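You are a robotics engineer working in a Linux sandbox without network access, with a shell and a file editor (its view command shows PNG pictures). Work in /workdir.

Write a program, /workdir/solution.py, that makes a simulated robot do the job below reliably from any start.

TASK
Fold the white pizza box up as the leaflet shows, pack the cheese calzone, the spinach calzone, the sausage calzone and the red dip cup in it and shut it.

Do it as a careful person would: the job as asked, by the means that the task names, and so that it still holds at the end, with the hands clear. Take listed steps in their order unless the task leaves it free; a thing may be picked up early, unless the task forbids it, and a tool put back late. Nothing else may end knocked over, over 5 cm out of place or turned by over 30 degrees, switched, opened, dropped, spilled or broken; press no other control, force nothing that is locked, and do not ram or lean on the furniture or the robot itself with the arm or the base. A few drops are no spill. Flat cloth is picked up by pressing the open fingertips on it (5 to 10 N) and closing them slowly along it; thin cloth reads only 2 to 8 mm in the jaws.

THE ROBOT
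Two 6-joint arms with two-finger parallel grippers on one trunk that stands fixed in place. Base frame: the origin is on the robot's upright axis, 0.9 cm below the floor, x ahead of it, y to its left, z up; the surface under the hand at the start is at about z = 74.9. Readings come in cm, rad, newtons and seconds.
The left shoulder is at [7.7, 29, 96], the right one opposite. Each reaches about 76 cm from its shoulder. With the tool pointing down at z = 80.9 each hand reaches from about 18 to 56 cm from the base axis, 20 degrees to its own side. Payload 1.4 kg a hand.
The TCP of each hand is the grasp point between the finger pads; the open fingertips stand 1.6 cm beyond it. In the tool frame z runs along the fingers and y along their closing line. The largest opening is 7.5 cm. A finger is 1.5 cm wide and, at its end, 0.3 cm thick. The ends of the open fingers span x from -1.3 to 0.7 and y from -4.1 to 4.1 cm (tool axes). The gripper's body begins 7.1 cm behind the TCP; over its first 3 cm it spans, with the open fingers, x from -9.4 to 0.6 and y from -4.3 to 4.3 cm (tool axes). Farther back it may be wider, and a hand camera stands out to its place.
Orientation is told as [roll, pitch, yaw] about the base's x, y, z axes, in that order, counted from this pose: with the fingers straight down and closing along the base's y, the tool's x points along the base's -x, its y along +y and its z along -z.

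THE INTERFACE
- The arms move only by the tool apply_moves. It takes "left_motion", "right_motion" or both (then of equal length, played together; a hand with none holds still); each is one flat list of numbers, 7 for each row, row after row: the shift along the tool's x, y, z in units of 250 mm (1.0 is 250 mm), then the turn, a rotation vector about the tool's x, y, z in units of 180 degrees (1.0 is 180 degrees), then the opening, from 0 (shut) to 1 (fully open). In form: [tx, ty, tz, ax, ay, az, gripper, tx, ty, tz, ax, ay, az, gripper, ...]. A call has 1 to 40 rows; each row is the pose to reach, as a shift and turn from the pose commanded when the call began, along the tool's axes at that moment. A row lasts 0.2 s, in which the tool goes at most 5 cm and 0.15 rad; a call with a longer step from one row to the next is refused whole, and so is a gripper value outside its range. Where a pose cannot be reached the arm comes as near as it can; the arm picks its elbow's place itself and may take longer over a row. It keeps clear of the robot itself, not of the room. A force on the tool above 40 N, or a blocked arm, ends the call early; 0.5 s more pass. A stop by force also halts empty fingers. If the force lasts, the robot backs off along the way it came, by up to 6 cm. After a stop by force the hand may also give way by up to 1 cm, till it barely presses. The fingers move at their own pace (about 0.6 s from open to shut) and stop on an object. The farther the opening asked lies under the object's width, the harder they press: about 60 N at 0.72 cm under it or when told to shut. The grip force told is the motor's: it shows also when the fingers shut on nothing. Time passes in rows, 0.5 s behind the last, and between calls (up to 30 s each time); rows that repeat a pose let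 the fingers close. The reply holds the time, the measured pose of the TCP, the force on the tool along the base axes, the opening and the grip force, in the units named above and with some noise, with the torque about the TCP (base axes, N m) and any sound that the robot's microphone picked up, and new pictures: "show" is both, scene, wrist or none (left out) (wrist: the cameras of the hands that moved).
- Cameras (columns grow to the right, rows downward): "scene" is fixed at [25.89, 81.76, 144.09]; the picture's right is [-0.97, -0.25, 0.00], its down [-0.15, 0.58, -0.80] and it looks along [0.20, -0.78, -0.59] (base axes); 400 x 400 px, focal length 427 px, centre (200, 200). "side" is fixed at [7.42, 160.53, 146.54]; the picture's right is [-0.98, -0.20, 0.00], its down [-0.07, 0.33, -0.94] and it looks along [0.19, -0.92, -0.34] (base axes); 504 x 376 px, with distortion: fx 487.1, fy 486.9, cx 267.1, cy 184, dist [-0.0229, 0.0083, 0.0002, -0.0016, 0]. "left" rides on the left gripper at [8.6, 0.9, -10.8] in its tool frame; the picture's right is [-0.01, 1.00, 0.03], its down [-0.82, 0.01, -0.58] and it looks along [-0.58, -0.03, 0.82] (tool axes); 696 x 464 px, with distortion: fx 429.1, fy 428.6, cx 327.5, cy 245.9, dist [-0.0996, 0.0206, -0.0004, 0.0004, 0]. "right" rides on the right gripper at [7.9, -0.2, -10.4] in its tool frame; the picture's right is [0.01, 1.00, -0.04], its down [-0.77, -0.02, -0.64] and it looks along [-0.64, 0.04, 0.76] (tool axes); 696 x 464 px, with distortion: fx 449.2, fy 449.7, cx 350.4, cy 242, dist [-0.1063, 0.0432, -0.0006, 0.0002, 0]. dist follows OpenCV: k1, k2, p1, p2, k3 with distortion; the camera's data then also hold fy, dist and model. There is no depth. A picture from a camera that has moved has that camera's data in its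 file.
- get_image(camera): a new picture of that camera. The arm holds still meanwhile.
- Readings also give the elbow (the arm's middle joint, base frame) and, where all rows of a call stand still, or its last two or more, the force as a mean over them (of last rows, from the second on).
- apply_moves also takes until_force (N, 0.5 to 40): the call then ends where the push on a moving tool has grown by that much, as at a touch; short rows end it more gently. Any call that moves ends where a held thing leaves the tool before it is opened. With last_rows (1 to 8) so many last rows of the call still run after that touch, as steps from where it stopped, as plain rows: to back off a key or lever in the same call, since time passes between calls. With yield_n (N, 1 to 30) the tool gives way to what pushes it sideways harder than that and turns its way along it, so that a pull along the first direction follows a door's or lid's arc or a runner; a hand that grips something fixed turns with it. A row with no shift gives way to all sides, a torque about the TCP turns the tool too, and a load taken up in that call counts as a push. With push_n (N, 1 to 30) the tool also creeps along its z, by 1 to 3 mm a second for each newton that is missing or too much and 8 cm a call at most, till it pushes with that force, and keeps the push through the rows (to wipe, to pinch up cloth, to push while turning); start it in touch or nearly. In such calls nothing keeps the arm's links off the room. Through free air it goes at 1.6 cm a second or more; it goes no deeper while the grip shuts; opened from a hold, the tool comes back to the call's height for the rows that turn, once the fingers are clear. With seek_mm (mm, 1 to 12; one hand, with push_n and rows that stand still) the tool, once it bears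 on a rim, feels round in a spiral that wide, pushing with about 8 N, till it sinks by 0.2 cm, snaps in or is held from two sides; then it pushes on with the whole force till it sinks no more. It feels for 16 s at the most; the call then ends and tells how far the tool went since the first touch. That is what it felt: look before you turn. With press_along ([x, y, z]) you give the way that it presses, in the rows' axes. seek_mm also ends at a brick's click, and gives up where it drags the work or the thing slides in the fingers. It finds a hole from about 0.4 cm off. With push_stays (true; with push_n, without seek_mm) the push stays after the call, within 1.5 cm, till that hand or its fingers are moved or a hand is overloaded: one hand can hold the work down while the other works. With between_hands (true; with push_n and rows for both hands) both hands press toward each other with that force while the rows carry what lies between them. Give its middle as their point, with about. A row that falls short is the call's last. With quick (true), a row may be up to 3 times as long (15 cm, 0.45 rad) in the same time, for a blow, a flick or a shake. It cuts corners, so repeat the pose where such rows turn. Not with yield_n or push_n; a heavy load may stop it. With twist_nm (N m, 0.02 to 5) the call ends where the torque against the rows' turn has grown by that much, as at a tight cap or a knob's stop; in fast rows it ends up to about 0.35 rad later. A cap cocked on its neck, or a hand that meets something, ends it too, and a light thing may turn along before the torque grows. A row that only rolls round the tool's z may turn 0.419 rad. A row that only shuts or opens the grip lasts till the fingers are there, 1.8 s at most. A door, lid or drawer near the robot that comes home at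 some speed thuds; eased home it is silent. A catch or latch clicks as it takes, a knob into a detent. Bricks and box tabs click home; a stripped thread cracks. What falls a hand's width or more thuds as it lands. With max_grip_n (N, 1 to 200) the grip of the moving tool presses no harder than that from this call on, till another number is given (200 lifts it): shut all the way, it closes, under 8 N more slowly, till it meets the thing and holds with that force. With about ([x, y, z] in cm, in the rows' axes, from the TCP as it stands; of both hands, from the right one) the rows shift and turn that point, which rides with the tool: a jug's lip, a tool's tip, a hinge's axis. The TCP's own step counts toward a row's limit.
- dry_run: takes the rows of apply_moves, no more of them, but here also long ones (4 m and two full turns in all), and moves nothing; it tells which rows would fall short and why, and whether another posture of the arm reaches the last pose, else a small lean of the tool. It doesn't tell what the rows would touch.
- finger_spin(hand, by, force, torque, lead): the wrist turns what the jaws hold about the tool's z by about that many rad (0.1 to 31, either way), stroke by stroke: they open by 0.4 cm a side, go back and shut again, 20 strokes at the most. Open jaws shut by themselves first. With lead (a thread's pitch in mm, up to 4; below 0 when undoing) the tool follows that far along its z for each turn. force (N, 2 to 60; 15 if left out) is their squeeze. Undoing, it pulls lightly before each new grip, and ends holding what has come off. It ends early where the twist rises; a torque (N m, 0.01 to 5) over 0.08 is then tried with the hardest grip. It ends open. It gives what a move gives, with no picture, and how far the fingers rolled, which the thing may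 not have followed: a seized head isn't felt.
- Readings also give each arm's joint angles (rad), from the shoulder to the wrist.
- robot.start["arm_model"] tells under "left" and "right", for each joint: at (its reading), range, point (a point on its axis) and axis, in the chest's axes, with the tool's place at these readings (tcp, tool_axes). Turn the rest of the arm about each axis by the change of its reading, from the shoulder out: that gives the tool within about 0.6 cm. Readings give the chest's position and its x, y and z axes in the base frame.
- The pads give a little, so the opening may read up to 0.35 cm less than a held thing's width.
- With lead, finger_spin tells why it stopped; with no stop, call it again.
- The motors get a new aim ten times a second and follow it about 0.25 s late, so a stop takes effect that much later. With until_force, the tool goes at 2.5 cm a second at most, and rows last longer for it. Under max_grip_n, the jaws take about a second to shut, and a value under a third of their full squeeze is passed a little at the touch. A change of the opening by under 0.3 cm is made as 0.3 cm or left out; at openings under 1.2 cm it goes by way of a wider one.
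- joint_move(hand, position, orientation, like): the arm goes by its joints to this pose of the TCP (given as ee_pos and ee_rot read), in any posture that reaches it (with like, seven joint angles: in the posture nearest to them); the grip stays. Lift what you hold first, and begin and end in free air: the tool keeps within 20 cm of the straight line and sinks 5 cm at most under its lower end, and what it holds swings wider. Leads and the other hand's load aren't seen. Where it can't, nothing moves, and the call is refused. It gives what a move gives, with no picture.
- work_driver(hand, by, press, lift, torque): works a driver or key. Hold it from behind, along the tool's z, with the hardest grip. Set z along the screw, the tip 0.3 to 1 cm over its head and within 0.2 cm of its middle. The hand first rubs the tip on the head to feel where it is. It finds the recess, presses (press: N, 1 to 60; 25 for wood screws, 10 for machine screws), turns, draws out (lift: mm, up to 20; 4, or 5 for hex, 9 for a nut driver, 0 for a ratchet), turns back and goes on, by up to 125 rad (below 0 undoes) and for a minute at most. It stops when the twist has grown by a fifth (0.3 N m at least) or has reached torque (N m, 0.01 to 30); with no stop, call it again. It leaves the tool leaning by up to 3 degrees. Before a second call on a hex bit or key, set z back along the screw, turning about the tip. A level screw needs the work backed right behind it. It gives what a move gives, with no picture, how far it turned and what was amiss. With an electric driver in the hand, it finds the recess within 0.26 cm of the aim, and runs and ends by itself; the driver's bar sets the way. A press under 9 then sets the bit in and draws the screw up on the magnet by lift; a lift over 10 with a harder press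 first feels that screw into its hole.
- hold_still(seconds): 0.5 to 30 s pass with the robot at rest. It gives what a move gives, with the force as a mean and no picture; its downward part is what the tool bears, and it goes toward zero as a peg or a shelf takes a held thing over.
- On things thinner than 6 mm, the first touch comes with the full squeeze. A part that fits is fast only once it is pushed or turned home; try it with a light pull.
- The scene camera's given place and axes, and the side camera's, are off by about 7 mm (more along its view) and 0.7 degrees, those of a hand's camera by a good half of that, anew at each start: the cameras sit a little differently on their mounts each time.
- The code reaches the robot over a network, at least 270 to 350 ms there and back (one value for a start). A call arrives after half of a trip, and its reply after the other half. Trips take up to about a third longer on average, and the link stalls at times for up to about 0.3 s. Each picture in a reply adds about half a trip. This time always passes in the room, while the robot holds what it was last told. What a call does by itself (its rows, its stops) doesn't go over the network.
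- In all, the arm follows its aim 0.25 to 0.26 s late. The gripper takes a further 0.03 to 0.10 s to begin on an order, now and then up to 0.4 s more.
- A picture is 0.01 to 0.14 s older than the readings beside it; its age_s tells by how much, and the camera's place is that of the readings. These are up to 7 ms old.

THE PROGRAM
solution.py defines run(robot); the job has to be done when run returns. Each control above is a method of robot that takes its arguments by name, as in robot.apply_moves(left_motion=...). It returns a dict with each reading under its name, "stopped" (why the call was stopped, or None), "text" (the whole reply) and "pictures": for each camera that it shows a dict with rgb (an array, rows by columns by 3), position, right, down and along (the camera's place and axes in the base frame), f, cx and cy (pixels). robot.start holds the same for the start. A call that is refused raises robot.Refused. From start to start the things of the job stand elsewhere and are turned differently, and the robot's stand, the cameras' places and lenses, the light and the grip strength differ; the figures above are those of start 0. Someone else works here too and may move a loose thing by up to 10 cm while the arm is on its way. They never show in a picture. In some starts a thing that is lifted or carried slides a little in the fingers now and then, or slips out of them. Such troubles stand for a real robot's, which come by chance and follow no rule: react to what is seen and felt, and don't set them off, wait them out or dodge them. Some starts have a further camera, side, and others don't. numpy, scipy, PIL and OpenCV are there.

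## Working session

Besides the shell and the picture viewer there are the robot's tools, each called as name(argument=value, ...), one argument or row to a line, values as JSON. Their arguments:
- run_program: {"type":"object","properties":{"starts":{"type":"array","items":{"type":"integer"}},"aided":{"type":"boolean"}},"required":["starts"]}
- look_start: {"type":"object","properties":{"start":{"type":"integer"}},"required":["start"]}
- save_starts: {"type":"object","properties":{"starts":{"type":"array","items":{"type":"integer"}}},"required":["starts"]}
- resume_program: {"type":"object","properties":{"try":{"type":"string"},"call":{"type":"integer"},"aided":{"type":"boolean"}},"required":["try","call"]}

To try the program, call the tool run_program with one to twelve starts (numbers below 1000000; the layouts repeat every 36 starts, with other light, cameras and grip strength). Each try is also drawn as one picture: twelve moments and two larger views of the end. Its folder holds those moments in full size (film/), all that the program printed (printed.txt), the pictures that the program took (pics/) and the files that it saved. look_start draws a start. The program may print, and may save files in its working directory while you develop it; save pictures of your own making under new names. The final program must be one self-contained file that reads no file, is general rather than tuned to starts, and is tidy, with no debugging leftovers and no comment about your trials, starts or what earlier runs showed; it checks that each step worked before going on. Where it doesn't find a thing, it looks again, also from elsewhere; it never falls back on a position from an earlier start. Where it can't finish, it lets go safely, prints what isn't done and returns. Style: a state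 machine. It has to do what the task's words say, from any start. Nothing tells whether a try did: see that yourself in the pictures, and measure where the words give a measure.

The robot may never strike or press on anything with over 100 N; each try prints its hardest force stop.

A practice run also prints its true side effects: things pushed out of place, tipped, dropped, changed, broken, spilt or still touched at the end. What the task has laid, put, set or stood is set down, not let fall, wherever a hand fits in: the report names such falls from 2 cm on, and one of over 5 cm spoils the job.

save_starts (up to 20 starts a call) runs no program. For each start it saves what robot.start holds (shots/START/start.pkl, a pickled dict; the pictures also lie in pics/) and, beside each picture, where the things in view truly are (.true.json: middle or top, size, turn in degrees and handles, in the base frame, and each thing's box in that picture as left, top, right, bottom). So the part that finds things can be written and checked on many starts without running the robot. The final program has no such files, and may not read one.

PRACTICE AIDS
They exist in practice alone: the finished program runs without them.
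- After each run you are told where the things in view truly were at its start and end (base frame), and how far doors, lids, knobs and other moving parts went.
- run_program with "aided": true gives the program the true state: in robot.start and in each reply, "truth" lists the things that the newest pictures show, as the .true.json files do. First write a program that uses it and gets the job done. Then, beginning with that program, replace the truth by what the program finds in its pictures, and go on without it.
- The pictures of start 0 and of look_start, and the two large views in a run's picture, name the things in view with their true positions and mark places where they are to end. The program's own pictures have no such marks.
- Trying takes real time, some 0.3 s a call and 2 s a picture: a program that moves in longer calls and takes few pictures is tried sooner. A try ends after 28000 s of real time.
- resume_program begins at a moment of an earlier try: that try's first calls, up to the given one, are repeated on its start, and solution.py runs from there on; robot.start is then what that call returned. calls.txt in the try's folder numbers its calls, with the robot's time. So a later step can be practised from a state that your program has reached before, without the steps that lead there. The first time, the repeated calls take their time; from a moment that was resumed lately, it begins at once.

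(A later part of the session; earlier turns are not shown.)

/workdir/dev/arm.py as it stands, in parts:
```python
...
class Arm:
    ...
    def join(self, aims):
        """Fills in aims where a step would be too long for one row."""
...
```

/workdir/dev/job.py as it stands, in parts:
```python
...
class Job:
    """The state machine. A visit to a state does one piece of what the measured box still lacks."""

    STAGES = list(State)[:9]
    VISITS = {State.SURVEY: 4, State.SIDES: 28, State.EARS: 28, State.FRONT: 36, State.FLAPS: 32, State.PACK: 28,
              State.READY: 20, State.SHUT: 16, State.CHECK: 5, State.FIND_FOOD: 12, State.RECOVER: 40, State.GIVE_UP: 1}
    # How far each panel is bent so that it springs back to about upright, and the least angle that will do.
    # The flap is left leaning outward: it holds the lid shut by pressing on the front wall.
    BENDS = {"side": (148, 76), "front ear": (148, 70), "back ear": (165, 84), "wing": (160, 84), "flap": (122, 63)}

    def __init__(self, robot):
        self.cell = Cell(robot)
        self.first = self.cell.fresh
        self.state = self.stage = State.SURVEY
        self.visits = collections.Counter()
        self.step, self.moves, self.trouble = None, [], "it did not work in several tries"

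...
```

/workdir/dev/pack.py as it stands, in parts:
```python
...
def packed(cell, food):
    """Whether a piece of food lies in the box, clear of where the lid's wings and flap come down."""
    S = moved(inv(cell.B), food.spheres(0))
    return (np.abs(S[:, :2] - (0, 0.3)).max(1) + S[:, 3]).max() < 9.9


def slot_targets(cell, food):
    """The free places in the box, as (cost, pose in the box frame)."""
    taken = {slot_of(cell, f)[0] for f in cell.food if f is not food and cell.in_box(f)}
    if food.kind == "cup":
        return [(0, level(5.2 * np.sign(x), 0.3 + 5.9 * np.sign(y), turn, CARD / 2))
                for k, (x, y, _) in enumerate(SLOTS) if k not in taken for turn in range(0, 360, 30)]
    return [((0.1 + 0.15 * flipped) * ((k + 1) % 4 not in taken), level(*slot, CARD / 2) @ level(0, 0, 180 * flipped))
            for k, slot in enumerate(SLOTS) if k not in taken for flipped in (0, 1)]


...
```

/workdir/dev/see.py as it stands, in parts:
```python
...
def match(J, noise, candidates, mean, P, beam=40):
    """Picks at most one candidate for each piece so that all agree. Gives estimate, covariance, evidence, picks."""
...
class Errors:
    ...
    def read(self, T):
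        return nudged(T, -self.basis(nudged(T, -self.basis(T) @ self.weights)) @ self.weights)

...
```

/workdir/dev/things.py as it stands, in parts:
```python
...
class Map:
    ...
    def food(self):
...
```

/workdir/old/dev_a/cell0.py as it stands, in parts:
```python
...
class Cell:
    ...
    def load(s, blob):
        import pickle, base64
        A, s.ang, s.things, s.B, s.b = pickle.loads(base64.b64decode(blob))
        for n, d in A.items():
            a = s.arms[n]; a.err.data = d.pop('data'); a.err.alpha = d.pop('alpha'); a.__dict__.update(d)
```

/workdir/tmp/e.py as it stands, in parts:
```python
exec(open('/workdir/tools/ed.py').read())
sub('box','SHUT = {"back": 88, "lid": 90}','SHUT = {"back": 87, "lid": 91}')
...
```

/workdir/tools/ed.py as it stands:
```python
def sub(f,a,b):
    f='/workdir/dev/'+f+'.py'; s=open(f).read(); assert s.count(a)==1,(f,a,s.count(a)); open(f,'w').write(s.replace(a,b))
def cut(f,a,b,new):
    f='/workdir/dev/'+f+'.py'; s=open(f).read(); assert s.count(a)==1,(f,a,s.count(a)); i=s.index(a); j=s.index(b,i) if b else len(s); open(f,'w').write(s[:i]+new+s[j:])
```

```bash
cd /workdir && python3 tools/lg.py 092_start387 638 692 back lid flap wing+ wing- cheese sausage | cut -c1-170; cat tools/lg.py; cat tools/tk.py
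```

```text
638 r line<work 0.6,-11.5,4.2 F 3,-1,-2 w0.0 g38 box 0.1,-0.2 -1  90 10 74 99 90 -3.7,-4.9,1.2/1/0 5.0,-3.7,1.2/92/0 
640 l line<follow -0.8,0.6,11.6 F -6,5,1 w0.0 g42 box 0.1,-0.3 -1  90 57 74 99 90 -3.7,-4.8,1.2/1/0 5.0,-3.7,1.2/92/0 
641 r line<feel_wall 0.7,-11.4,3.9 F 6,-3,-1 w0.0 g38 box 0.1,-0.3 -1  90 57 74 99 90 -3.7,-4.8,1.2/1/0 5.0,-3.7,1.2/92/0 
642 r line<tuck 0.3,-15.0,7.6 F -0,1,-3 w0.0 g37 box 0.1,-0.3 -1  90 57 74 99 90 -3.7,-4.8,1.2/1/0 5.0,-3.7,1.2/92/0 
644 l line<follow -0.8,-0.6,9.2 F -6,5,-0 w0.0 g42 box 0.1,-0.3 -1  90 70 74 99 90 -3.7,-4.8,1.2/1/0 5.0,-3.7,1.2/92/0 
645 r line<tuck 0.1,-9.3,7.4 F 7,-2,-4 w0.0 g38 box 0.1,-0.3 -1  90 69 106 99 90 -3.7,-4.8,1.2/1/0 5.0,-3.7,1.2/92/0 
646 l line<follow -0.8,-0.6,9.1 F -4,5,6 w0.0 g42 box 0.1,-0.3 -1  90 70 106 99 90 -3.7,-4.8,1.2/1/0 5.0,-3.7,1.2/92/0 
647 r line<tuck 0.1,-9.3,7.2 F 3,-4,-3 w0.0 g38 box 0.1,-0.3 -1  90 70 107 99 90 -3.7,-4.8,1.2/1/0 5.0,-3.7,1.2/92/0 
648 l line<follow -0.7,-0.2,7.3 F -2,1,6 w0.0 g42 box 0.1,-0.2 -1  90 83 112 99 90 -3.7,-4.8,1.2/1/0 5.0,-3.7,1.2/92/0 
649 r line<tuck 0.2,-9.4,6.3 F 0,-1,3 w0.0 g37 box 0.1,0.1 -1  90 85 109 99 90 -3.7,-4.9,1.2/1/0 5.1,-3.7,1.2/92/0 
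650 l line<follow -0.9,-0.1,5.6 F -4,5,2 w0.0 g42 box 0.1,0.2 -1  90 91 88 98 90 -3.7,-4.9,1.2/1/0 5.0,-3.7,1.2/92/0 
651 r line<tuck 0.5,-14.9,7.0 F -4,3,0 w0.0 g38 box 0.1,0.2 -1  90 92 88 98 90 -3.7,-4.9,1.2/1/0 5.0,-3.7,1.2/92/0 
652 l line<follow -0.8,-0.8,5.8 F -1,2,-1 w0.0 g42 box 0.1,0.2 -1  90 91 88 98 90 -3.7,-4.9,1.2/1/0 5.0,-3.7,1.2/92/0 
653 l line<follow -0.9,-1.0,5.1 F -7,7,4 w0.0 g41 box 0.1,0.2 -1  90 92 88 98 90 -3.7,-4.9,1.2/1/0 5.0,-3.7,1.2/92/0 
654 l line<follow -0.9,-1.0,5.1 F 5,-2,7 w0.0 g41 box 0.1,0.2 -1  90 92 88 98 90 -3.7,-4.9,1.2/1/0 5.0,-3.7,1.2/92/0 
655 l bear<work -0.9,-0.8,4.8 F 3,-1,19 w0.0 g42 box 0.1,0.2 -1  90 92 88 98 90 -3.7,-4.9,1.2/1/0 5.0,-3.7,1.2/92/0 
657 l line<follow -0.7,-0.8,9.1 F 5,-3,0 w0.0 g42 box 0.1,0.2 -1  90 91 89 98 90 -3.7,-4.9,1.2/1/0 5.0,-3.7,1.2/92/0 
658 l line<rise -0.5,-0.9,16.8 F -3,2,-1 w0.0 g42 box 0.1,0.2 -1  90 91 89 98 90 -3.7,-4.9,1.2/1/0 5.0,-3.7,1.2/92/0 
659 r line<rise 0.5,-14.9,14.0 F -1,1,-4 w0.0 g37 box 0.1,0.2 -1  90 91 89 98 90 -3.7,-4.9,1.2/1/0 5.0,-3.7,1.2/92/0 
660 r go<park -14.3,-39.2,20.9 F 3,-1,2 w7.5 g0 box 0.1,0.2 -1  88 91 89 98 90 -3.7,-4.9,1.2/1/0 5.0,-3.7,1.2/92/0 
661 l go<view -13.9,4.6,29.5 F 3,-2,4 w0.0 g42 box 0.1,0.2 -1  88 91 89 98 90 -3.7,-4.9,1.2/1/0 5.0,-3.7,1.2/92/0 
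662 l go<park -11.5,48.8,20.6 F 0,-1,1 w7.5 g0 box 0.1,0.2 -1  88 91 89 98 90 -3.7,-4.9,1.2/1/0 5.0,-3.7,1.2/92/0 
663 r go<view -18.2,-3.8,25.6 F 2,1,3 w0.0 g42 box 0.1,0.2 -1  88 91 89 98 90 -3.7,-4.9,1.2/1/0 5.0,-3.7,1.2/92/0 
664 l go<approach 0.3,22.7,11.2 F 0,0,2 w0.0 g42 box 0.0,0.0 0  88 91 89 98 90 -3.7,-4.9,1.2/1/0 5.0,-3.7,1.2/92/0 
665 l line<get_under 0.2,22.7,4.3 F -0,1,2 w0.0 g42 box 0.0,0.0 0  88 91 89 98 90 -3.7,-4.9,1.2/1/0 5.0,-3.7,1.2/92/0 
666 l settle<get_under 0.5,23.0,4.1 F 0,1,3 w0.0 g41 box 0.0,0.0 0  88 91 89 98 90 -3.7,-4.9,1.2/1/0 5.0,-3.7,1.2/92/0 
667 l line<get_under 0.5,15.9,4.2 F -4,3,2 w0.0 g42 box 0.0,0.0 0  88 91 89 98 90 -3.7,-4.9,1.2/1/0 5.0,-3.7,1.2/92/0 
668 r go<work -0.8,-14.7,7.4 F -6,2,1 w0.0 g42 box 0.0,0.0 0  88 91 89 98 90 -3.7,-4.9,1.2/1/0 5.0,-3.7,1.2/92/0 
669 r line<work -0.6,-11.2,4.1 F 5,-1,-1 w0.0 g42 box 0.0,0.0 0  88 91 89 98 90 -3.7,-4.9,1.2/1/0 5.0,-3.7,1.2/92/0 
671 l line<follow 0.7,6.0,8.3 F -5,4,-0 w0.0 g42 box 0.0,0.0 0  88 91 89 98 90 -3.7,-4.9,1.2/1/0 5.0,-3.7,1.2/92/0 
672 r line<feel_wall -0.6,-10.9,4.0 F 4,-1,-2 w0.0 g42 box 0.0,0.1 0  88 91 89 98 90 -3.7,-4.9,1.2/1/0 5.0,-3.8,1.2/92/0 
673 r line<tuck -1.0,-14.7,7.3 F -1,2,-3 w0.0 g42 box 0.0,0.1 0  88 91 89 98 90 -3.7,-4.9,1.2/1/0 5.0,-3.8,1.2/92/0 
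674 r settle<tuck -0.8,-14.7,7.6 F 1,1,-2 w0.0 g42 box 0.0,0.1 0  88 91 89 98 90 -3.7,-4.9,1.2/1/0 5.0,-3.8,1.2/92/0 
676 l line<follow 0.6,0.9,8.6 F -6,5,0 w0.0 g42 box 0.0,0.1 0  88 91 89 98 90 -3.7,-4.9,1.2/1/0 5.0,-3.8,1.2/92/0 
677 r line<tuck -0.7,-7.9,8.2 F 5,-1,-1 w0.0 g42 box 0.0,0.1 0  88 91 89 98 90 -3.7,-4.9,1.2/1/0 5.0,-3.8,1.2/92/0 
678 l line<follow 0.0,1.6,6.4 F -3,3,0 w0.0 g42 box 0.0,0.1 0  88 91 89 98 90 -3.7,-4.9,1.2/1/0 5.0,-3.8,1.2/92/0 
679 r line<tuck -0.6,-14.8,7.0 F -6,3,0 w0.0 g42 box 0.0,0.1 0  88 91 89 98 90 -3.7,-4.9,1.2/1/0 5.0,-3.8,1.2/92/0 
680 l line<follow -0.0,1.5,5.2 F -6,6,4 w0.0 g42 box 0.0,0.1 0  90 91 90 98 90 -3.7,-4.9,1.2/1/0 5.0,-3.8,1.2/92/0 
681 l line<follow 0.1,1.1,5.3 F -2,4,5 w0.0 g42 box 0.0,0.1 0  90 91 89 98 90 -3.7,-5.0,1.2/1/0 5.1,-3.8,1.2/92/0 
682 l line<follow 0.1,1.0,5.2 F 3,1,9 w0.0 g42 box 0.0,0.1 0  90 91 89 98 90 -3.7,-5.0,1.2/1/0 5.1,-3.8,1.2/92/0 
683 l bear<work -0.1,1.2,4.9 F 2,1,21 w0.0 g41 box 0.0,0.1 0  90 91 89 98 90 -3.7,-5.0,1.2/1/0 5.1,-3.8,1.2/92/0 
685 l line<follow 0.6,0.8,8.8 F 5,-4,0 w0.0 g41 box 0.0,0.1 0  87 89 90 98 90 -3.7,-5.0,1.2/1/0 5.1,-3.8,1.2/92/0 
686 l line<rise 1.0,0.7,17.0 F 0,-0,-3 w0.0 g41 box 0.0,0.1 0  87 89 90 98 90 -3.7,-5.0,1.2/1/0 5.1,-3.8,1.2/92/0 
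687 r line<rise -0.7,-14.8,14.0 F -0,0,-3 w0.0 g42 box 0.0,0.1 0  87 89 90 98 90 -3.7,-5.0,1.2/1/0 5.1,-3.8,1.2/92/0 
688 r go<park -14.6,-39.2,21.1 F 3,-1,2 w7.48 g0 box 0.0,0.1 0  87 89 90 98 90 -3.7,-5.0,1.2/1/0 5.1,-3.8,1.2/92/0 
689 l go<view -13.8,5.0,29.3 F 3,-2,2 w0.0 g42 box 0.0,0.1 0  87 89 90 98 90 -3.7,-5.0,1.2/1/0 5.1,-3.8,1.2/92/0 
690 l go<park -12.0,48.6,20.9 F 0,-1,1 w7.5 g0 box 0.0,0.1 0  87 89 90 98 90 -3.7,-5.0,1.2/1/0 5.1,-3.8,1.2/92/0 
691 r go<view -17.9,-3.1,25.5 F 3,1,3 w0.0 g42 box 0.0,0.1 0  87 89 90 98 90 -3.7,-5.0,1.2/1/0 5.1,-3.8,1.2/92/0 
692 l go<approach 4.2,22.7,11.1 F -6,-1,-0 w0.0 g42 box 0.0,0.0 0  87 89 90 98 90 -3.7,-5.0,1.2/1/0 5.1,-3.8,1.2/92/0 
"""python3 tools/lg.py RUN a b [panel or thing ...]: hand in the (believed at step start) box frame, true box shift"""
import pickle,glob,sys,numpy as np,zlib
for m in 'head kin cam box solid see'.split(): exec(open(f'/workdir/dev/{m}.py').read())
TRUE=eval(open('/workdir/dev/dev.py').read().split('TRUE = ')[1].split('}')[0]+'}')
d=sorted(glob.glob(f'/workdir/runs/{sys.argv[1]}*'))[0]; L=pickle.load(open(d+'/log.pkl','rb')); tru={}; b=None
ch={h:Chain(h,pickle.load(open('/workdir/shots/18/start.pkl','rb'))['arm_model'][h]) for h in SIDE}; er={h:Errors(ch[h]) for h in SIDE}; st=None
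f=lambda v,n=1:','.join(f'{x:.{n}f}' for x in v)
for e in L:
    o=e['out']
    for t in o.get('truth',[]):
        n=t['name'].replace('white pizza box ','')
        if n=='white pizza box': b=level(*t['centre'][:2],t['yaw'],t['centre'][2]); tilt=t['tilt']
        else: tru[TRUE.get(n,n.split()[0])]=t
    if st and int(sys.argv[2])<=e['n']<=int(sys.argv[3]):
        A,E,K=pickle.loads(zlib.decompress(st))[:3]
        for h in [k[:-7] for k in e['kw'] if 'motion' in k]:
            er[h].weights=E[h]; T=inv(K['B'])@er[h].true(pose_of(o[h+'_ee_pos'],o[h+'_ee_rot']))@A[h]['offset']; M=inv(b0)@b
            print(e['n'],h[0],'<'.join(e['tag'].split('<')[:2])[:18],f(apply(T,TIP)),'F',f(K['B'][:3,:3].T@o[h+'_contact_force'],0),f"w{o[h+'_grip_width']} g{o[h+'_gripper_force']:.0f}",'box',f(M[:2,3]),f'{yaw_of(M)/DEG:.0f}',f't{tilt}'*(tilt>0),
                  *['-' if n not in tru else f"{tru[n]['now']:.0f}" if 'now' in tru[n] else f(apply(inv(b),tru[n]['centre']))+f"/{tru[n]['yaw']:.0f}/{tru[n]['tilt']}" for n in sys.argv[4:]],(o['stopped'] or '')[:70])
    if 'state' in e: st=e['state']; b0=b
"""python3 tools/tk.py RUN: lid slope / flap angle along ShutLid"""
import pickle,glob,sys,re,numpy as np
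for d in sorted(glob.glob(f'/workdir/runs/{sys.argv[1]}*')):
    L=pickle.load(open(d+'/log.pkl','rb'))
    for line in [l for l in open(d+'/notes.txt') if 'ShutLid' in l][:int(sys.argv[2]) if len(sys.argv)>2 else 1]:
        m=re.match(r'\[(\d+)\] (\d+) ShutLid lid (\S+ \S+)',line); out=[]; on=0; b0=None
        for e in L:
            if not int(m[2])<e['n']<=int(m[1]): continue
            T={t['name'].replace('white pizza box',''):t for t in e['out'].get('truth',[])}; tg=e['tag'].split('<')
            if ' lid' not in T or ' back wall' not in T or 'view' in tg or 'park' in tg: continue
            a=T[' lid']['now']+T[' back wall']['now']; on=on or a>135; b0=b0 if b0 is not None else np.array(T['']['centre'])
            if on and ('follow' in tg or 'tuck' in tg or 'bear' in tg): out.append(f"{'F' if 'follow' in tg else 'B' if 'bear' in tg else 't'}{a:.0f}/{T[' back wall']['now']:.0f}/{T.get(' lid flap',{}).get('now',-1):.0f}"); mv=np.linalg.norm(np.array(T['']['centre'])-b0)
        print(d.split('start')[-1],m[3],' '.join(out),f'mv{mv:.1f}' if out else '')
```

```bash
cd /workdir && python3 - <<'E'
import glob,re
for d in sorted(glob.glob('/workdir/runs/08[5-9]*')+glob.glob('/workdir/runs/09*')):
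    try: N=open(d+'/notes.txt').read().split('\n')
    except: continue
    sh=[l for l in N if 'ShutLid' in l]
    if not sh: continue
    fl=[re.search(r'(Sweep|Move) flap.*\^(\d+) flap=(-?\d+)',l) for l in N]; fl=' '.join(f'{m[1][0]}^{m[2]}>{m[3]}' for m in fl if m)
    lf=[l for l in N if 'LiftLid' in l]; w=re.search(r'flap=(-?\d+).*w\+=(-?\d+).*w-=(-?\d+)',lf[-1]).groups() if lf else ''
    print(d[-12:],fl.ljust(34),w,*[ '%s:%s/%s'%re.search(r'lid (\S+) .*back=(-?\d+).* lid=(-?\d+)',l).groups() for l in sh[:4]])
E
```

```text
s/085_start0 S^152>77                           ('77', '84', '90') r(30,-1,0,11.5):88/94
s/085_start1 S^138>67 S^113>70                  ('70', '73', '93') r(20,-1,0,10):52/50 r(30,-1,0,11.5):51/49 r(0,-1,-4,13):52/50
s/085_start3 S^140>72                           ('72', '84', '92') r(30,-1,0,11.5):88/94
/085_start31 S^157>81                           ('81', '78', '90') r(0,-1,0,11.5):62/25
/085_start35 S^142>73                           ('73', '86', '92') r(0,-1,-4,11.5):88/94
s/085_start6 S^169>88                           ('88', '71', '86') r(30,-1,0,11.5):38/18 r(30,-1,-4,10):38/18
s/085_start8 S^170>90                           ('90', '75', '92') r(30,-1,0,11.5):34/16 r(20,-1,-4,10):34/16 r(10,-1,-4,13):90/37
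s/088_start1 S^172>92                           ('92', '90', '103') r(0,-1,0,11.5):84/65 r(10,-1,4,13):84/65 r(0,-1,-4,13):84/66
/088_start13 S^161>85                           ('85', '89', '103') r(30,-1,0,11.5):88/93
s/088_start2 S^172>92                           ('92', '90', '104') r(30,-1,0,11.5):84/67 r(30,-1,-4,13):84/67 r(20,-1,-4,10):84/67 r(20,-1,-4,11.5):84/67
/088_start21 S^172>92                           ('92', '90', '104') r(20,-1,0,11.5):84/65 r(10,-1,-4,10):84/67 r(30,-1,0,13):84/67 r(20,-1,-4,13):84/67
/088_start27 S^172>92                           ('92', '103', '90') l(-30,1,0,10):84/65 l(-30,1,4,11.5):84/67 l(-20,1,4,10):84/67 l(-30,1,4,13):84/67
/088_start31 S^159>84                           ('83', '89', '97') r(30,-1,0,10):87/89
s/088_start6 S^172>93                           ('93', '90', '96') r(20,-1,-4,13):84/65 r(30,-1,0,11.5):84/66 r(10,-1,-4,10):84/67 r(30,-1,0,13):84/67
s/088_start8 S^172>93                           ('93', '89', '103') r(30,-1,0,11.5):84/66 r(20,-1,-4,13):84/66 r(30,-1,0,13):84/67 r(20,-1,0,10):84/67
s/088_start9 S^158>83                           ('83', '90', '103') r(30,-1,0,11.5):52/50 r(30,-1,-4,10):51/49 r(10,-1,4,13):52/49 r(0,-1,0,11.5):52/49
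089_start364 S^123>70                           ('69', '89', '100') r(30,-1,-4,13):90/92
089_start367 S^142>80 M^80>73                   ('73', '90', '93') r(30,-1,0,11.5):88/92
089_start369 S^147>83 M^83>72                   ('72', '90', '98') r(20,-1,-4,13):88/94
089_start370 S^138>78 M^78>72                   ('72', '90', '100') r(30,-1,0,11.5):89/93
089_start372 S^134>76                           ('76', '89', '96') r(30,-1,0,11.5):88/94
089_start374 S^133>74                           ('74', '89', '98') r(30,-1,0,11.5):88/94
089_start379 S^132>75                           ('75', '90', '99') r(10,-1,0,11.5):84/64 r(20,-1,-4,13):84/65 r(0,-1,-4,13):84/67 r(0,-1,0,10):84/68
089_start388 S^133>74                           ('74', '90', '99') r(30,-1,0,11.5):88/94
089_start393 S^128>73                           ('72', '89', '98') r(30,-1,0,11.5):88/94 r(20,-1,-4,13):88/94 r(10,-1,-4,10):88/94
090_start360 S^131>74                           ('74', '90', '99') r(30,-1,0,11.5):88/94
090_start373 S^142>80 M^80>73                   ('73', '90', '91') r(20,-1,0,11.5):88/91 r(0,-1,-4,10):88/93 r(30,-1,4,13):88/91 r(10,-1,0,10):88/92
090_start377 S^143>81 M^81>73                   ('73', '89', '99') r(30,-1,0,11.5):88/93 r(20,-1,0,10):88/91 r(20,-1,-4,13):88/94 r(10,-1,-4,10):88/91
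090_start378 S^142>81 M^81>72                   ('72', '90', '99') r(0,-1,-4,11.5):88/93
090_start380 S^143>74                           ('74', '90', '98') r(30,-1,0,11.5):88/94
090_start382 S^144>82 M^82>72                   ('72', '89', '95') r(30,-1,0,10):88/92 r(30,-1,-4,13):88/94
090_start383 S^121>68                           ('68', '88', '99') r(30,-1,0,10):50/44
090_start384 S^142>80 M^80>73                   ('73', '89', '93') r(30,-1,0,10):88/94
090_start385 S^141>79                           ('79', '90', '99') r(30,-1,0,11.5):17/78 r(30,-1,-4,13):29/125 r(20,-1,-4,10):29/125 r(20,-1,0,10):19/80
090_start386 S^135>76 M^76>72                   ('72', '89', '100') r(30,-1,0,11.5):88/94
091_start383                                     r(30,-1,-4,11.5):88/94
092_start361 S^138>78                           ('78', '90', '99') r(20,-1,0,11.5):88/94
092_start376 S^122>69                           ('69', '90', '92') r(0,-1,0,11.5):88/94
092_start381 S^122>69                           ('69', '90', '94') r(0,-1,0,11.5):88/94
092_start387 S^26>25 S^149>85 M^85>71           ('71', '99', '90') l(0,1,0,11.5):88/91 l(-10,1,0,10):87/89 l(-10,1,-4,13):87/89
092_start389 S^140>80 M^80>72                   ('72', '89', '98') r(30,-1,-4,13):90/91 r(30,-1,0,10):88/92
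092_start391 S^144>82 M^82>73                   ('73', '89', '88') r(30,-1,-4,13):88/94
092_start392 S^140>79 M^79>72                   ('72', '90', '96') r(30,-1,0,11.5):88/94
092_start394 S^130>74                           ('74', '91', '99') r(30,-1,0,11.5):90/91
092_start395 S^135>75 M^75>72                   ('72', '89', '100') r(10,-1,0,11.5):88/89 r(0,-1,-4,10):87/89 r(30,-1,4,13):88/90
```

```bash
cd /workdir && cat > tools/fz.py <<'E'
"""flap middle (y,z in box frame) and angles along each ShutLid's end"""
import pickle,glob,sys,re,numpy as np
for d in sorted(glob.glob(f'/workdir/runs/{sys.argv[1]}*')):
    if not any('ShutLid' in l for l in open(d+'/notes.txt')): continue
    L=pickle.load(open(d+'/log.pkl','rb'))
    for line in [l for l in open(d+'/notes.txt') if 'ShutLid' in l]:
        m=re.match(r'\[(\d+)\] (\d+) ShutLid lid (\S+ \S+)',line); out=[]
        for e in L:
            if not int(m[2])<e['n']<=int(m[1]): continue
            T={t['name'].replace('white pizza box',''):t for t in e['out'].get('truth',[])}; tg=e['tag'].split('<')
            if ' lid' not in T or '' not in T or e['call']!='apply_moves': continue
            z=T[' lid']['centre'][2]-T['']['centre'][2]
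            if z<8: out.append(f"{(tg+['',''])[1][:2]}{z:.1f}/{T[' lid']['now']:.0f}")
        print(d.split('start')[-1],' '.join(out))
E
python3 tools/fz.py 092
```

```text
361 pa1.0/-3 ge1.0/-3 to1.0/-3 to1.0/-3 nu1.0/-3 ge1.0/-3 fo7.2/83 tu6.7/85 fo6.0/89 tu5.4/92 fo5.0/93 fo5.0/91 fo5.0/91 wo5.0/91 fo5.0/94 ri5.0/94 ri5.0/94 pa5.0/94 vi5.0/94 pa5.0/94 vi5.0/94
376 pa0.9/-4 to0.9/-4 to0.9/-4 nu0.9/-4 ge0.9/-4 fo7.9/74 fo6.4/87 tu6.4/87 fo5.0/94 fo5.0/94 fo5.0/93 wo5.0/93 fo5.0/94 ri5.0/94 ri5.0/94 pa5.0/94 vi5.0/94 pa5.0/94 vi5.0/94
381 pa1.5/-3 ge1.5/-3 ge1.5/-3 ge1.5/-3 fo6.3/88 tu5.8/90 fo5.0/91 fo5.0/91 fo5.0/91 wo5.0/91 fo5.0/94 ri5.0/94 ri5.0/94 pa5.0/94 vi5.0/94 vi5.0/94
387 pa1.7/-3 ge1.7/-3 ge1.7/-3 ge1.7/-3 fo7.0/83 tu6.6/85 fo5.4/91 tu5.3/92 fo5.5/91 fo5.0/92 fo5.0/92 wo5.0/92 fo5.6/91 ri5.6/91 ri5.6/91 pa5.6/91 vi5.6/91 vi5.6/91
387 ap5.6/91 ge5.6/91 ge5.6/91 ge5.6/91 wo5.6/91 wo5.6/91 fo5.6/91 fe5.6/91 tu5.6/91 tu5.6/91 fo5.6/91 tu5.6/91 fo5.6/91 tu5.6/91 fo5.0/91 fo5.0/91 fo5.0/91 wo5.0/91 fo5.9/89 ri5.9/89 ri5.9/89 pa5.9/89 vi5.9/89 vi5.9/89
387 ap5.9/89 ge5.9/89 ge5.9/89 ge5.9/89 wo5.9/89 wo5.9/89 fo5.9/89 fe5.9/89 tu5.9/89 fo5.9/89 tu5.9/89 fo5.9/89 tu5.9/89 fo5.0/93 fo5.0/91 fo5.0/91 wo5.0/91 fo5.9/89 ri5.9/89 ri5.9/89 pa5.9/89 vi5.9/89 vi5.9/89
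389 pa0.9/-4 ge0.8/-4 fo7.5/77 tu7.9/75 tu7.9/79 fo6.0/88 tu6.0/88 fo5.4/89 fo5.4/89 fo5.3/89 wo5.0/91
389 ap5.4/92 ge5.4/92 ge5.4/92 ge5.4/92 ge5.4/92 wo5.4/92 wo5.4/92 fo5.4/92 fe5.5/91 tu5.5/91 tu5.5/91 fo5.5/91 tu5.5/91 fo5.0/94 tu5.0/94 fo5.0/91 fo5.0/91 fo5.0/91 wo5.0/91 fo5.3/92 ri5.3/92 ri5.3/92 pa5.3/92 vi5.3/92 pa5.3/92 vi5.3/92
391 pa0.8/-4 to0.8/-4 to0.8/-4 ge0.8/-4 fo7.5/77 tu7.7/76 tu7.9/79 fo6.1/88 tu6.1/88 fo5.0/91 fo5.0/91 fo5.0/91 wo5.0/91 fo5.0/94 ri5.0/94 ri5.0/94 pa5.0/94 vi5.0/94 pa5.0/94 vi5.0/94
392 pa0.8/-4 ap0.8/-4 ho0.8/-4 pr0.8/-4 pr0.8/-4 ge0.8/-4 to0.8/-4 to0.8/-4 nu0.8/-4 ge0.8/-4 tu7.8/75 tu7.6/80 fo6.5/86 tu5.8/90 fo4.9/92 fo4.9/91 fo4.9/91 wo4.9/91 fo5.0/94 ri5.0/94 ri5.0/94 pa5.0/94 vi5.0/94 pa5.0/94 vi5.0/94
394 nu0.9/-4 ge0.9/-4 fo6.3/87 tu6.3/87 fo5.4/89 fo5.4/89 fo5.4/89 wo5.0/91
395 pa0.8/-4 ge0.8/-4 ge0.8/-4 to0.8/-4 to0.8/-4 nu0.8/-4 ge0.8/-4 fo7.8/75 fo7.2/82 tu6.8/84 fo6.2/87 tu5.5/91 fo5.5/90 fo5.5/88 fo5.5/88 wo5.4/88 fo5.9/89 ri5.9/89 ri5.9/89 pa5.9/89 vi5.9/89 pa5.9/89 vi5.9/89
395 pa5.9/89 ap5.9/89 ge5.9/89 ge5.9/89 ge5.9/89 wo5.9/89 wo5.9/89 fo5.9/89 fe5.9/89 tu5.9/89 tu5.9/89 tu5.9/89 fo5.9/89 tu5.9/89 tu5.9/89 fo5.9/89 tu5.9/89 fo5.4/91 fo5.5/88 fo5.5/88 wo5.4/89 fo5.9/89 ri5.9/89 ri5.9/89 pa5.9/89 vi5.9/89 pa5.9/89 vi5.9/89
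395 pa5.9/89 ap5.9/89 ge5.9/89 ge5.9/89 ge5.9/89 wo5.9/89 wo5.9/89 fo5.9/89 fe5.9/89 tu5.9/89 fo5.9/89 tu5.9/89 tu5.9/89 fo5.7/90 tu5.7/90 fo5.4/90 fo5.4/90 fo5.4/89 wo5.4/89 fo5.6/90 ri5.6/90 ri5.6/90 pa5.6/90 vi5.6/90 pa5.6/90 vi5.6/90
```

```bash
cd /workdir && grep -h "Sweep flap" runs/089*/notes.txt runs/09*/notes.txt | cut -c1-130 | sed 's/|.*//' | awk '{$1="";$2="";$3="";$4="";print}' | sort -t^ -k2 -n; python3 tools/lg.py 092_start387 $(grep "Sweep flap" runs/092_start387/notes.txt | tail -1 | sed 's/\[\([0-9]*\)\] \([0-9]*\).*/\2 \1/') flap | tail -16
```

```text
    l(0,1,0,-20) r(0,18,15,225,0) v0.93 m-0.3 ^26 flap=25(23)
    r(0,-1,0,-20) l(0,18,15,315,180) v0.93 m0.9 sw75/2 sw129/3 ^121 flap=68(73)
    r(0,-1,0,-20) l(0,18,15,315,180) v0.93 m-0.1 sw77/6 sw119/3 ^122 flap=69(70)
    r(0,-1,0,-20) l(0,18,15,315,180) v0.93 m-0.2 sw78/6 sw118/3 ^122 flap=69(73)
    r(0,-1,0,-20) l(0,18,15,315,180) v0.93 m0.2 sw75/5 sw122/2 ^123 flap=70(70)
    r(0,-1,0,-20) l(0,18,15,315,180) v0.93 m-0.0 sw81/5 sw126/2 ^128 flap=73(74)
    r(30,-1,0,-20) l(0,18,15,315,180) v0.84 m0.2 sw79/8 sw125/3 ^128 flap=73(70)
    r(0,-1,0,-20) l(0,18,15,315,180) v0.93 m-0.1 sw79/6 sw126/3 ^130 flap=74(75)
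    r(10,-1,0,-20) l(0,18,15,315,180) v0.93 m-0.1 sw80/6 sw128/3 ^131 flap=74(75)
    r(0,-1,0,-20) l(0,18,15,315,180) v0.93 m0.1 sw80/5 sw129/2 ^132 flap=75(75)
    r(0,-1,0,-20) l(0,18,15,315,180) v0.93 m-0.2 sw76/6 sw122/3 ^133 flap=74(73)
    r(0,-1,0,-20) l(0,18,15,315,180) v0.93 m0.1 sw79/6 sw125/3 ^133 flap=74(75)
    r(0,-1,0,-20) l(0,18,15,315,180) v0.93 m-0.2 sw77/6 sw129/4 ^134 flap=76(74)
    r(0,-1,0,-20) l(0,18,15,315,180) v0.93 m-0.2 sw78/6 sw118/3 ^135 flap=75(76)
    r(0,-1,0,-20) l(0,18,15,315,180) v0.93 m-0.2 sw80/6 sw127/3 ^135 flap=76(77)
    r(10,-1,0,-20) l(0,18,15,315,180) v0.93 m0.0 sw78/6 sw129/3 ^135 flap=76(81)
    r(0,-1,0,-20) l(0,18,15,315,180) v0.93 m-0.1 sw81/6 sw129/3 ^138 flap=78(77)
    r(0,-1,0,-20) l(0,18,15,315,180) v0.93 m-0.2 sw82/6 ^138 flap=138(22)
    r(0,-1,0,-20) l(0,18,15,315,180) v0.93 m-0.2 sw82/7 sw123/3 ^138 flap=78(79)
    r(0,-1,0,-20) l(0,18,15,315,180) v0.93 m-0.1 sw82/6 sw129/3 ^140 flap=80(81)
    r(0,-1,0,-20) l(0,18,15,315,180) v0.93 m-0.4 sw78/6 sw128/3 ^140 flap=79(77)
    r(0,-1,0,-20) l(0,18,15,315,180) v0.93 m-0.1 sw76/6 sw129/4 ^141 flap=79(77)
    r(0,-1,0,-20) l(0,18,15,315,180) v0.93 m-0.2 sw81/7 sw125/3 ^142 flap=80(81)
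    r(0,-1,0,-20) l(0,18,15,315,180) v0.93 m-0.3 sw81/6 sw129/3 ^142 flap=81(79)
    r(0,-1,0,-20) l(0,18,15,315,180) v0.93 m-0.5 sw80/8 sw129/3 ^142 flap=80(80)
    r(0,-1,0,-20) l(0,18,15,315,180) v0.93 m0.0 sw78/5 sw129/3 ^142 flap=80(80)
    r(0,-1,0,-20) l(0,18,15,315,180) v0.93 m-0.3 sw79/6 sw129/3 ^143 flap=81(81)
    r(0,-1,0,-20) l(0,18,15,315,180) v0.93 m-0.4 sw79/7 sw129/4 ^143 flap=74(23)
    r(0,-1,0,-20) l(0,18,15,315,180) v0.93 m-0.2 sw83/6 sw129/3 ^144 flap=82(83)
    r(0,-1,0,-20) l(0,18,15,315,180) v0.93 m-0.3 sw77/6 sw129/4 ^144 flap=82(83)
    r(0,-1,0,-20) l(0,18,15,315,180) v0.93 m-0.2 sw80/7 sw129/4 ^147 flap=83(84)
    l(-10,1,0,-20) r(0,18,15,225,0) v0.80 m-0.1 sw79/6 sw133/3 ^149 flap=85(84)
448 r bear<work -0.3,18.2,-0.2 F 3,-5,25 w0.0 g37 box 0.0,0.0 -0  24 
449 l through<swing 0.7,34.8,3.0 F -0,5,-3 w7.5 g0 box 0.0,0.0 -0  52 
450 l through<swing 0.7,33.6,3.6 F 0,5,-5 w7.5 g1 box 0.0,0.0 -0  71 
451 l through<swing 0.7,33.6,3.6 F 0,5,-5 w7.5 g0 box 0.0,0.0 -0  71 
452 l through<swing 0.7,33.4,3.7 F -1,5,-6 w7.5 g0 box 0.0,0.0 -0  72 
453 l through<swing 0.7,33.3,3.8 F 0,6,-4 w7.5 g0 box 0.0,0.0 -0  77 
454 l through<swing 0.7,33.0,3.9 F 0,6,-3 w7.5 g1 box 0.0,0.0 -0  83 
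455 l through<swing 0.7,32.7,4.0 F 2,6,-6 w7.5 g0 box 0.0,0.0 -0  90 
456 l through<swing 0.5,31.5,4.1 F -1,6,-2 w7.5 g0 box 0.0,0.0 -0  117 
457 l through<swing 0.3,29.9,3.4 F -2,3,2 w7.5 g0 box 0.0,0.0 -0  147 
458 l jaws<bend_over 0.3,29.6,3.5 F -3,4,3 w7.5 g0 box 0.0,0.0 -0  149 
459 l line<work 0.8,37.1,9.4 F 0,-1,-2 w7.5 g0 box 0.0,0.0 -0  85 
460 r line<rise 0.0,18.4,6.6 F 1,-0,-3 w0.0 g37 box 0.0,0.0 -0  85 
461 r go<park -9.0,-29.3,21.1 F 4,-2,1 w7.5 g0 box 0.0,0.0 -0  85 
462 l go<view -6.7,36.2,23.0 F 3,0,1 w0.0 g41 box 0.0,0.0 -0  85 
463 l go<view -5.7,42.5,21.4 F -4,-0,-3 w0.0 g42 box 0.0,0.0 -0  85 
```

```bash
cd /workdir && python3 - <<'E'
exec(open('/workdir/tools/ed.py').read())
sub('job','"flap": (122, 63)','"flap": (112, 61)')
sub('pack','0.3 + 5.9 * np.sign(y)','0.35 + 5.45 * np.sign(y)')
sub('pack','S[:, 3]).max() < 9.9','S[:, 3]).max() < (9.05 if food.kind == "cup" else 9.9)')
E
./ln 092 'hover cup|MISS|off (0\.[6-9]|1)' | tr '\n' ' ' | sed 's/==/\n/g; s/  */ /g; s/hover//g; s/shown//g'; echo; ./ln 092 'FAULT|RECOVER|ERROR|slow' 170 | grep -v "out of reach" | grep -v "RECOVER .42.[78] 1[56]"
```

```text
 092_start361 [401]  cup MISS  1.00 None [459]  cup  1.00 off 0.35 score 0.72 
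 092_start366 
 092_start368 [451]  cup  1.00 off 0.35 score 0.70 [469]  cup  1.00 off 0.32 score 0.76 
 092_start376 [492]  cup  0.87 off 0.43 score 0.63 
 092_start381 [580]  cup MISS  1.00 None [584]  cup  0.54 None [601]  cup  1.00 off 0.47 score 0.69 [619]  calzone  1.00 off 0.61 score 0.85 
 092_start387 [67]  cup  1.00 off 0.18 score 0.75 [476]  cup  1.00 off 0.47 score 0.78 [492]  calzone  0.76 off 0.78 score 0.79 
 092_start389 [509]  cup MISS  1.00 None [514]  cup  1.00 off 0.16 score 0.62 [533]  cup MISS  1.00 None 
 092_start390 
 092_start391 [533]  cup  0.59 None [552]  cup MISS  0.95 None [556]  cup  0.50 None 
 092_start392 [583]  cup  1.00 off 0.15 score 0.70 [601]  cup  0.89 off 0.51 score 0.70 [620]  calzone MISS  0.85 None [646]  calzone  0.99 off 0.64 score 0.73 [664]  calzone  0.57 off 1.10 score 0.67 [684]  calzone  0.70 off 0.97 score 0.69 
 092_start394 [484]  cup  1.00 off 0.29 score 0.65 [500]  calzone MISS  0.97 off 5.79 score 0.73 [542]  calzone  0.93 off 0.74 score 0.79 
 092_start395 [469]  cup MISS  1.00 None [475]  cup MISS  1.00 None [517]  calzone  0.74 off 1.14 score 0.72 
== 092_start361
[441] FAULT PACK right arm: the arm can't take that pose from this posture
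[455] RECOVER [42.2 11.7 73.7] 178 ([42.5, 11.7, 73.4], 177.0) inland 17.6 ca[38.  6.] ca[69. 30.] ca[38. 15.] cu[ 31. -40.]
== 092_start366
== 092_start368
== 092_start376
== 092_start381
[512] FAULT PACK left arm: stopped in row 5 (left hand): the held thing left the tool; the commanded pose is now the measured o
[524] RECOVER [44.8 15.8 74.8] 176 ([44.3, 15.6, 74.5], 177.0) inland 14.6 ca[ 32. -42.] ca[72. 37.] ca[47. 41.] cu[ 58. -48.]
== 092_start387
[425] FAULT FLAPS right arm: stopped in row 3 (right hand): the force on the tool passed its limit at 43 N (the readings are fro
[439] RECOVER [ 39.  -15.6  74.6] 355 ([39.0, -15.6, 74.7], -5.0) inland 8.9 ca[ 55. -38.] ca[44. 45.] ca[74. 39.] cu[ 39. -45.]
== 092_start389
[372]   slow 28
[606] FAULT SHUT right arm: stopped in row 22 (right hand): the force on the tool passed its limit at 64 N (the readings are fr
[620] RECOVER [46.2 15.  74.3] 174 ([46.2, 14.6, 74.0], 174.0) inland 16.5 ca[41. 10.] ca[40. 20.] ca[50. 13.] cu[50. 20.] flap=88(68) be+=90(100) be-=90(98)
== 092_start390
== 092_start391
[427]   slow 36
== 092_start392
[184] FAULT EARS left arm: the arm would meet the robot's body
[196] RECOVER [39.6 15.1 73.4] 177 ([40.0, 15.1, 73.4], 178.0) inland 8.7 ca[ 30. -51.] ca[ 42. -63.] ca[74. 15.] cu[ 25. -40.]
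[431]   slow 34
[438] FAULT FLAPS right arm: stopped in row 7 (right hand): the force on the tool passed its limit at 40 N (the readings are fro
[452] RECOVER [45.1 15.3 73.4] 176 ([45.3, 15.3, 73.4], 176.0) inland 14.0 ca[ 30. -51.] ca[74. 15.] ca[ 42. -63.] cu[ 25. -40.]
[545] FAULT PACK right arm: the arm can't take that pose from this posture
[559] RECOVER [45.3 15.1 73.3] 178 ([45.6, 15.2, 73.4], 178.0) inland 14.2 ca[ 30. -51.] ca[74. 15.] ca[42. 10.] cu[ 25. -40.]
== 092_start394
[393]   slow 36
[527] FAULT PACK left arm: stopped in row 9 (left hand): the held thing left the tool; the commanded pose is now the measured o
[539] RECOVER [45.3 15.4 74.1] 176 ([44.4, 15.2, 74.2], 176.0) inland 20.3 ca[65. 33.] ca[50. 12.] ca[44. -5.] cu[40. 10.]
[548] FAULT PACK left arm: stopped in row 8 (left hand): the held thing left the tool; the commanded pose is now the measured o
[560] RECOVER [45.3 15.3 74.2] 176 ([44.4, 15.2, 74.2], 176.0) inland 20.3 ca[65. 33.] ca[50. 12.] ca[44. -5.] cu[40.  9.]
[569] FAULT PACK left arm: stopped in row 8 (left hand): the held thing left the tool; the commanded pose is now the measured o
[581] RECOVER [45.3 15.3 74.2] 176 ([44.4, 15.2, 74.2], 176.0) inland 20.3 ca[65. 33.] ca[50. 12.] ca[44. -4.] cu[40.  9.]
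[622] FAULT PACK the box has moved
[633] RECOVER [40.7 15.3 74.2] 190 ([40.0, 15.2, 74.2], -170.0) inland 15.7 ca[47. 38.] ca[47. 13.] ca[35. 18.] cu[37.  8.]
[702] FAULT SHUT right arm: stopped in row 5 (right hand): the force on the tool passed its limit at 55 N (the readings are fro
[716] RECOVER [41.5 14.8 74.2] 192 ([40.6, 14.8, 74.2], -168.0) inland 16.6 ca[42. 20.] ca[47. 13.] ca[35. 16.] cu[38.  7.] flap=88(71) be+=90(102) be-=88(101)
== 092_start395
```

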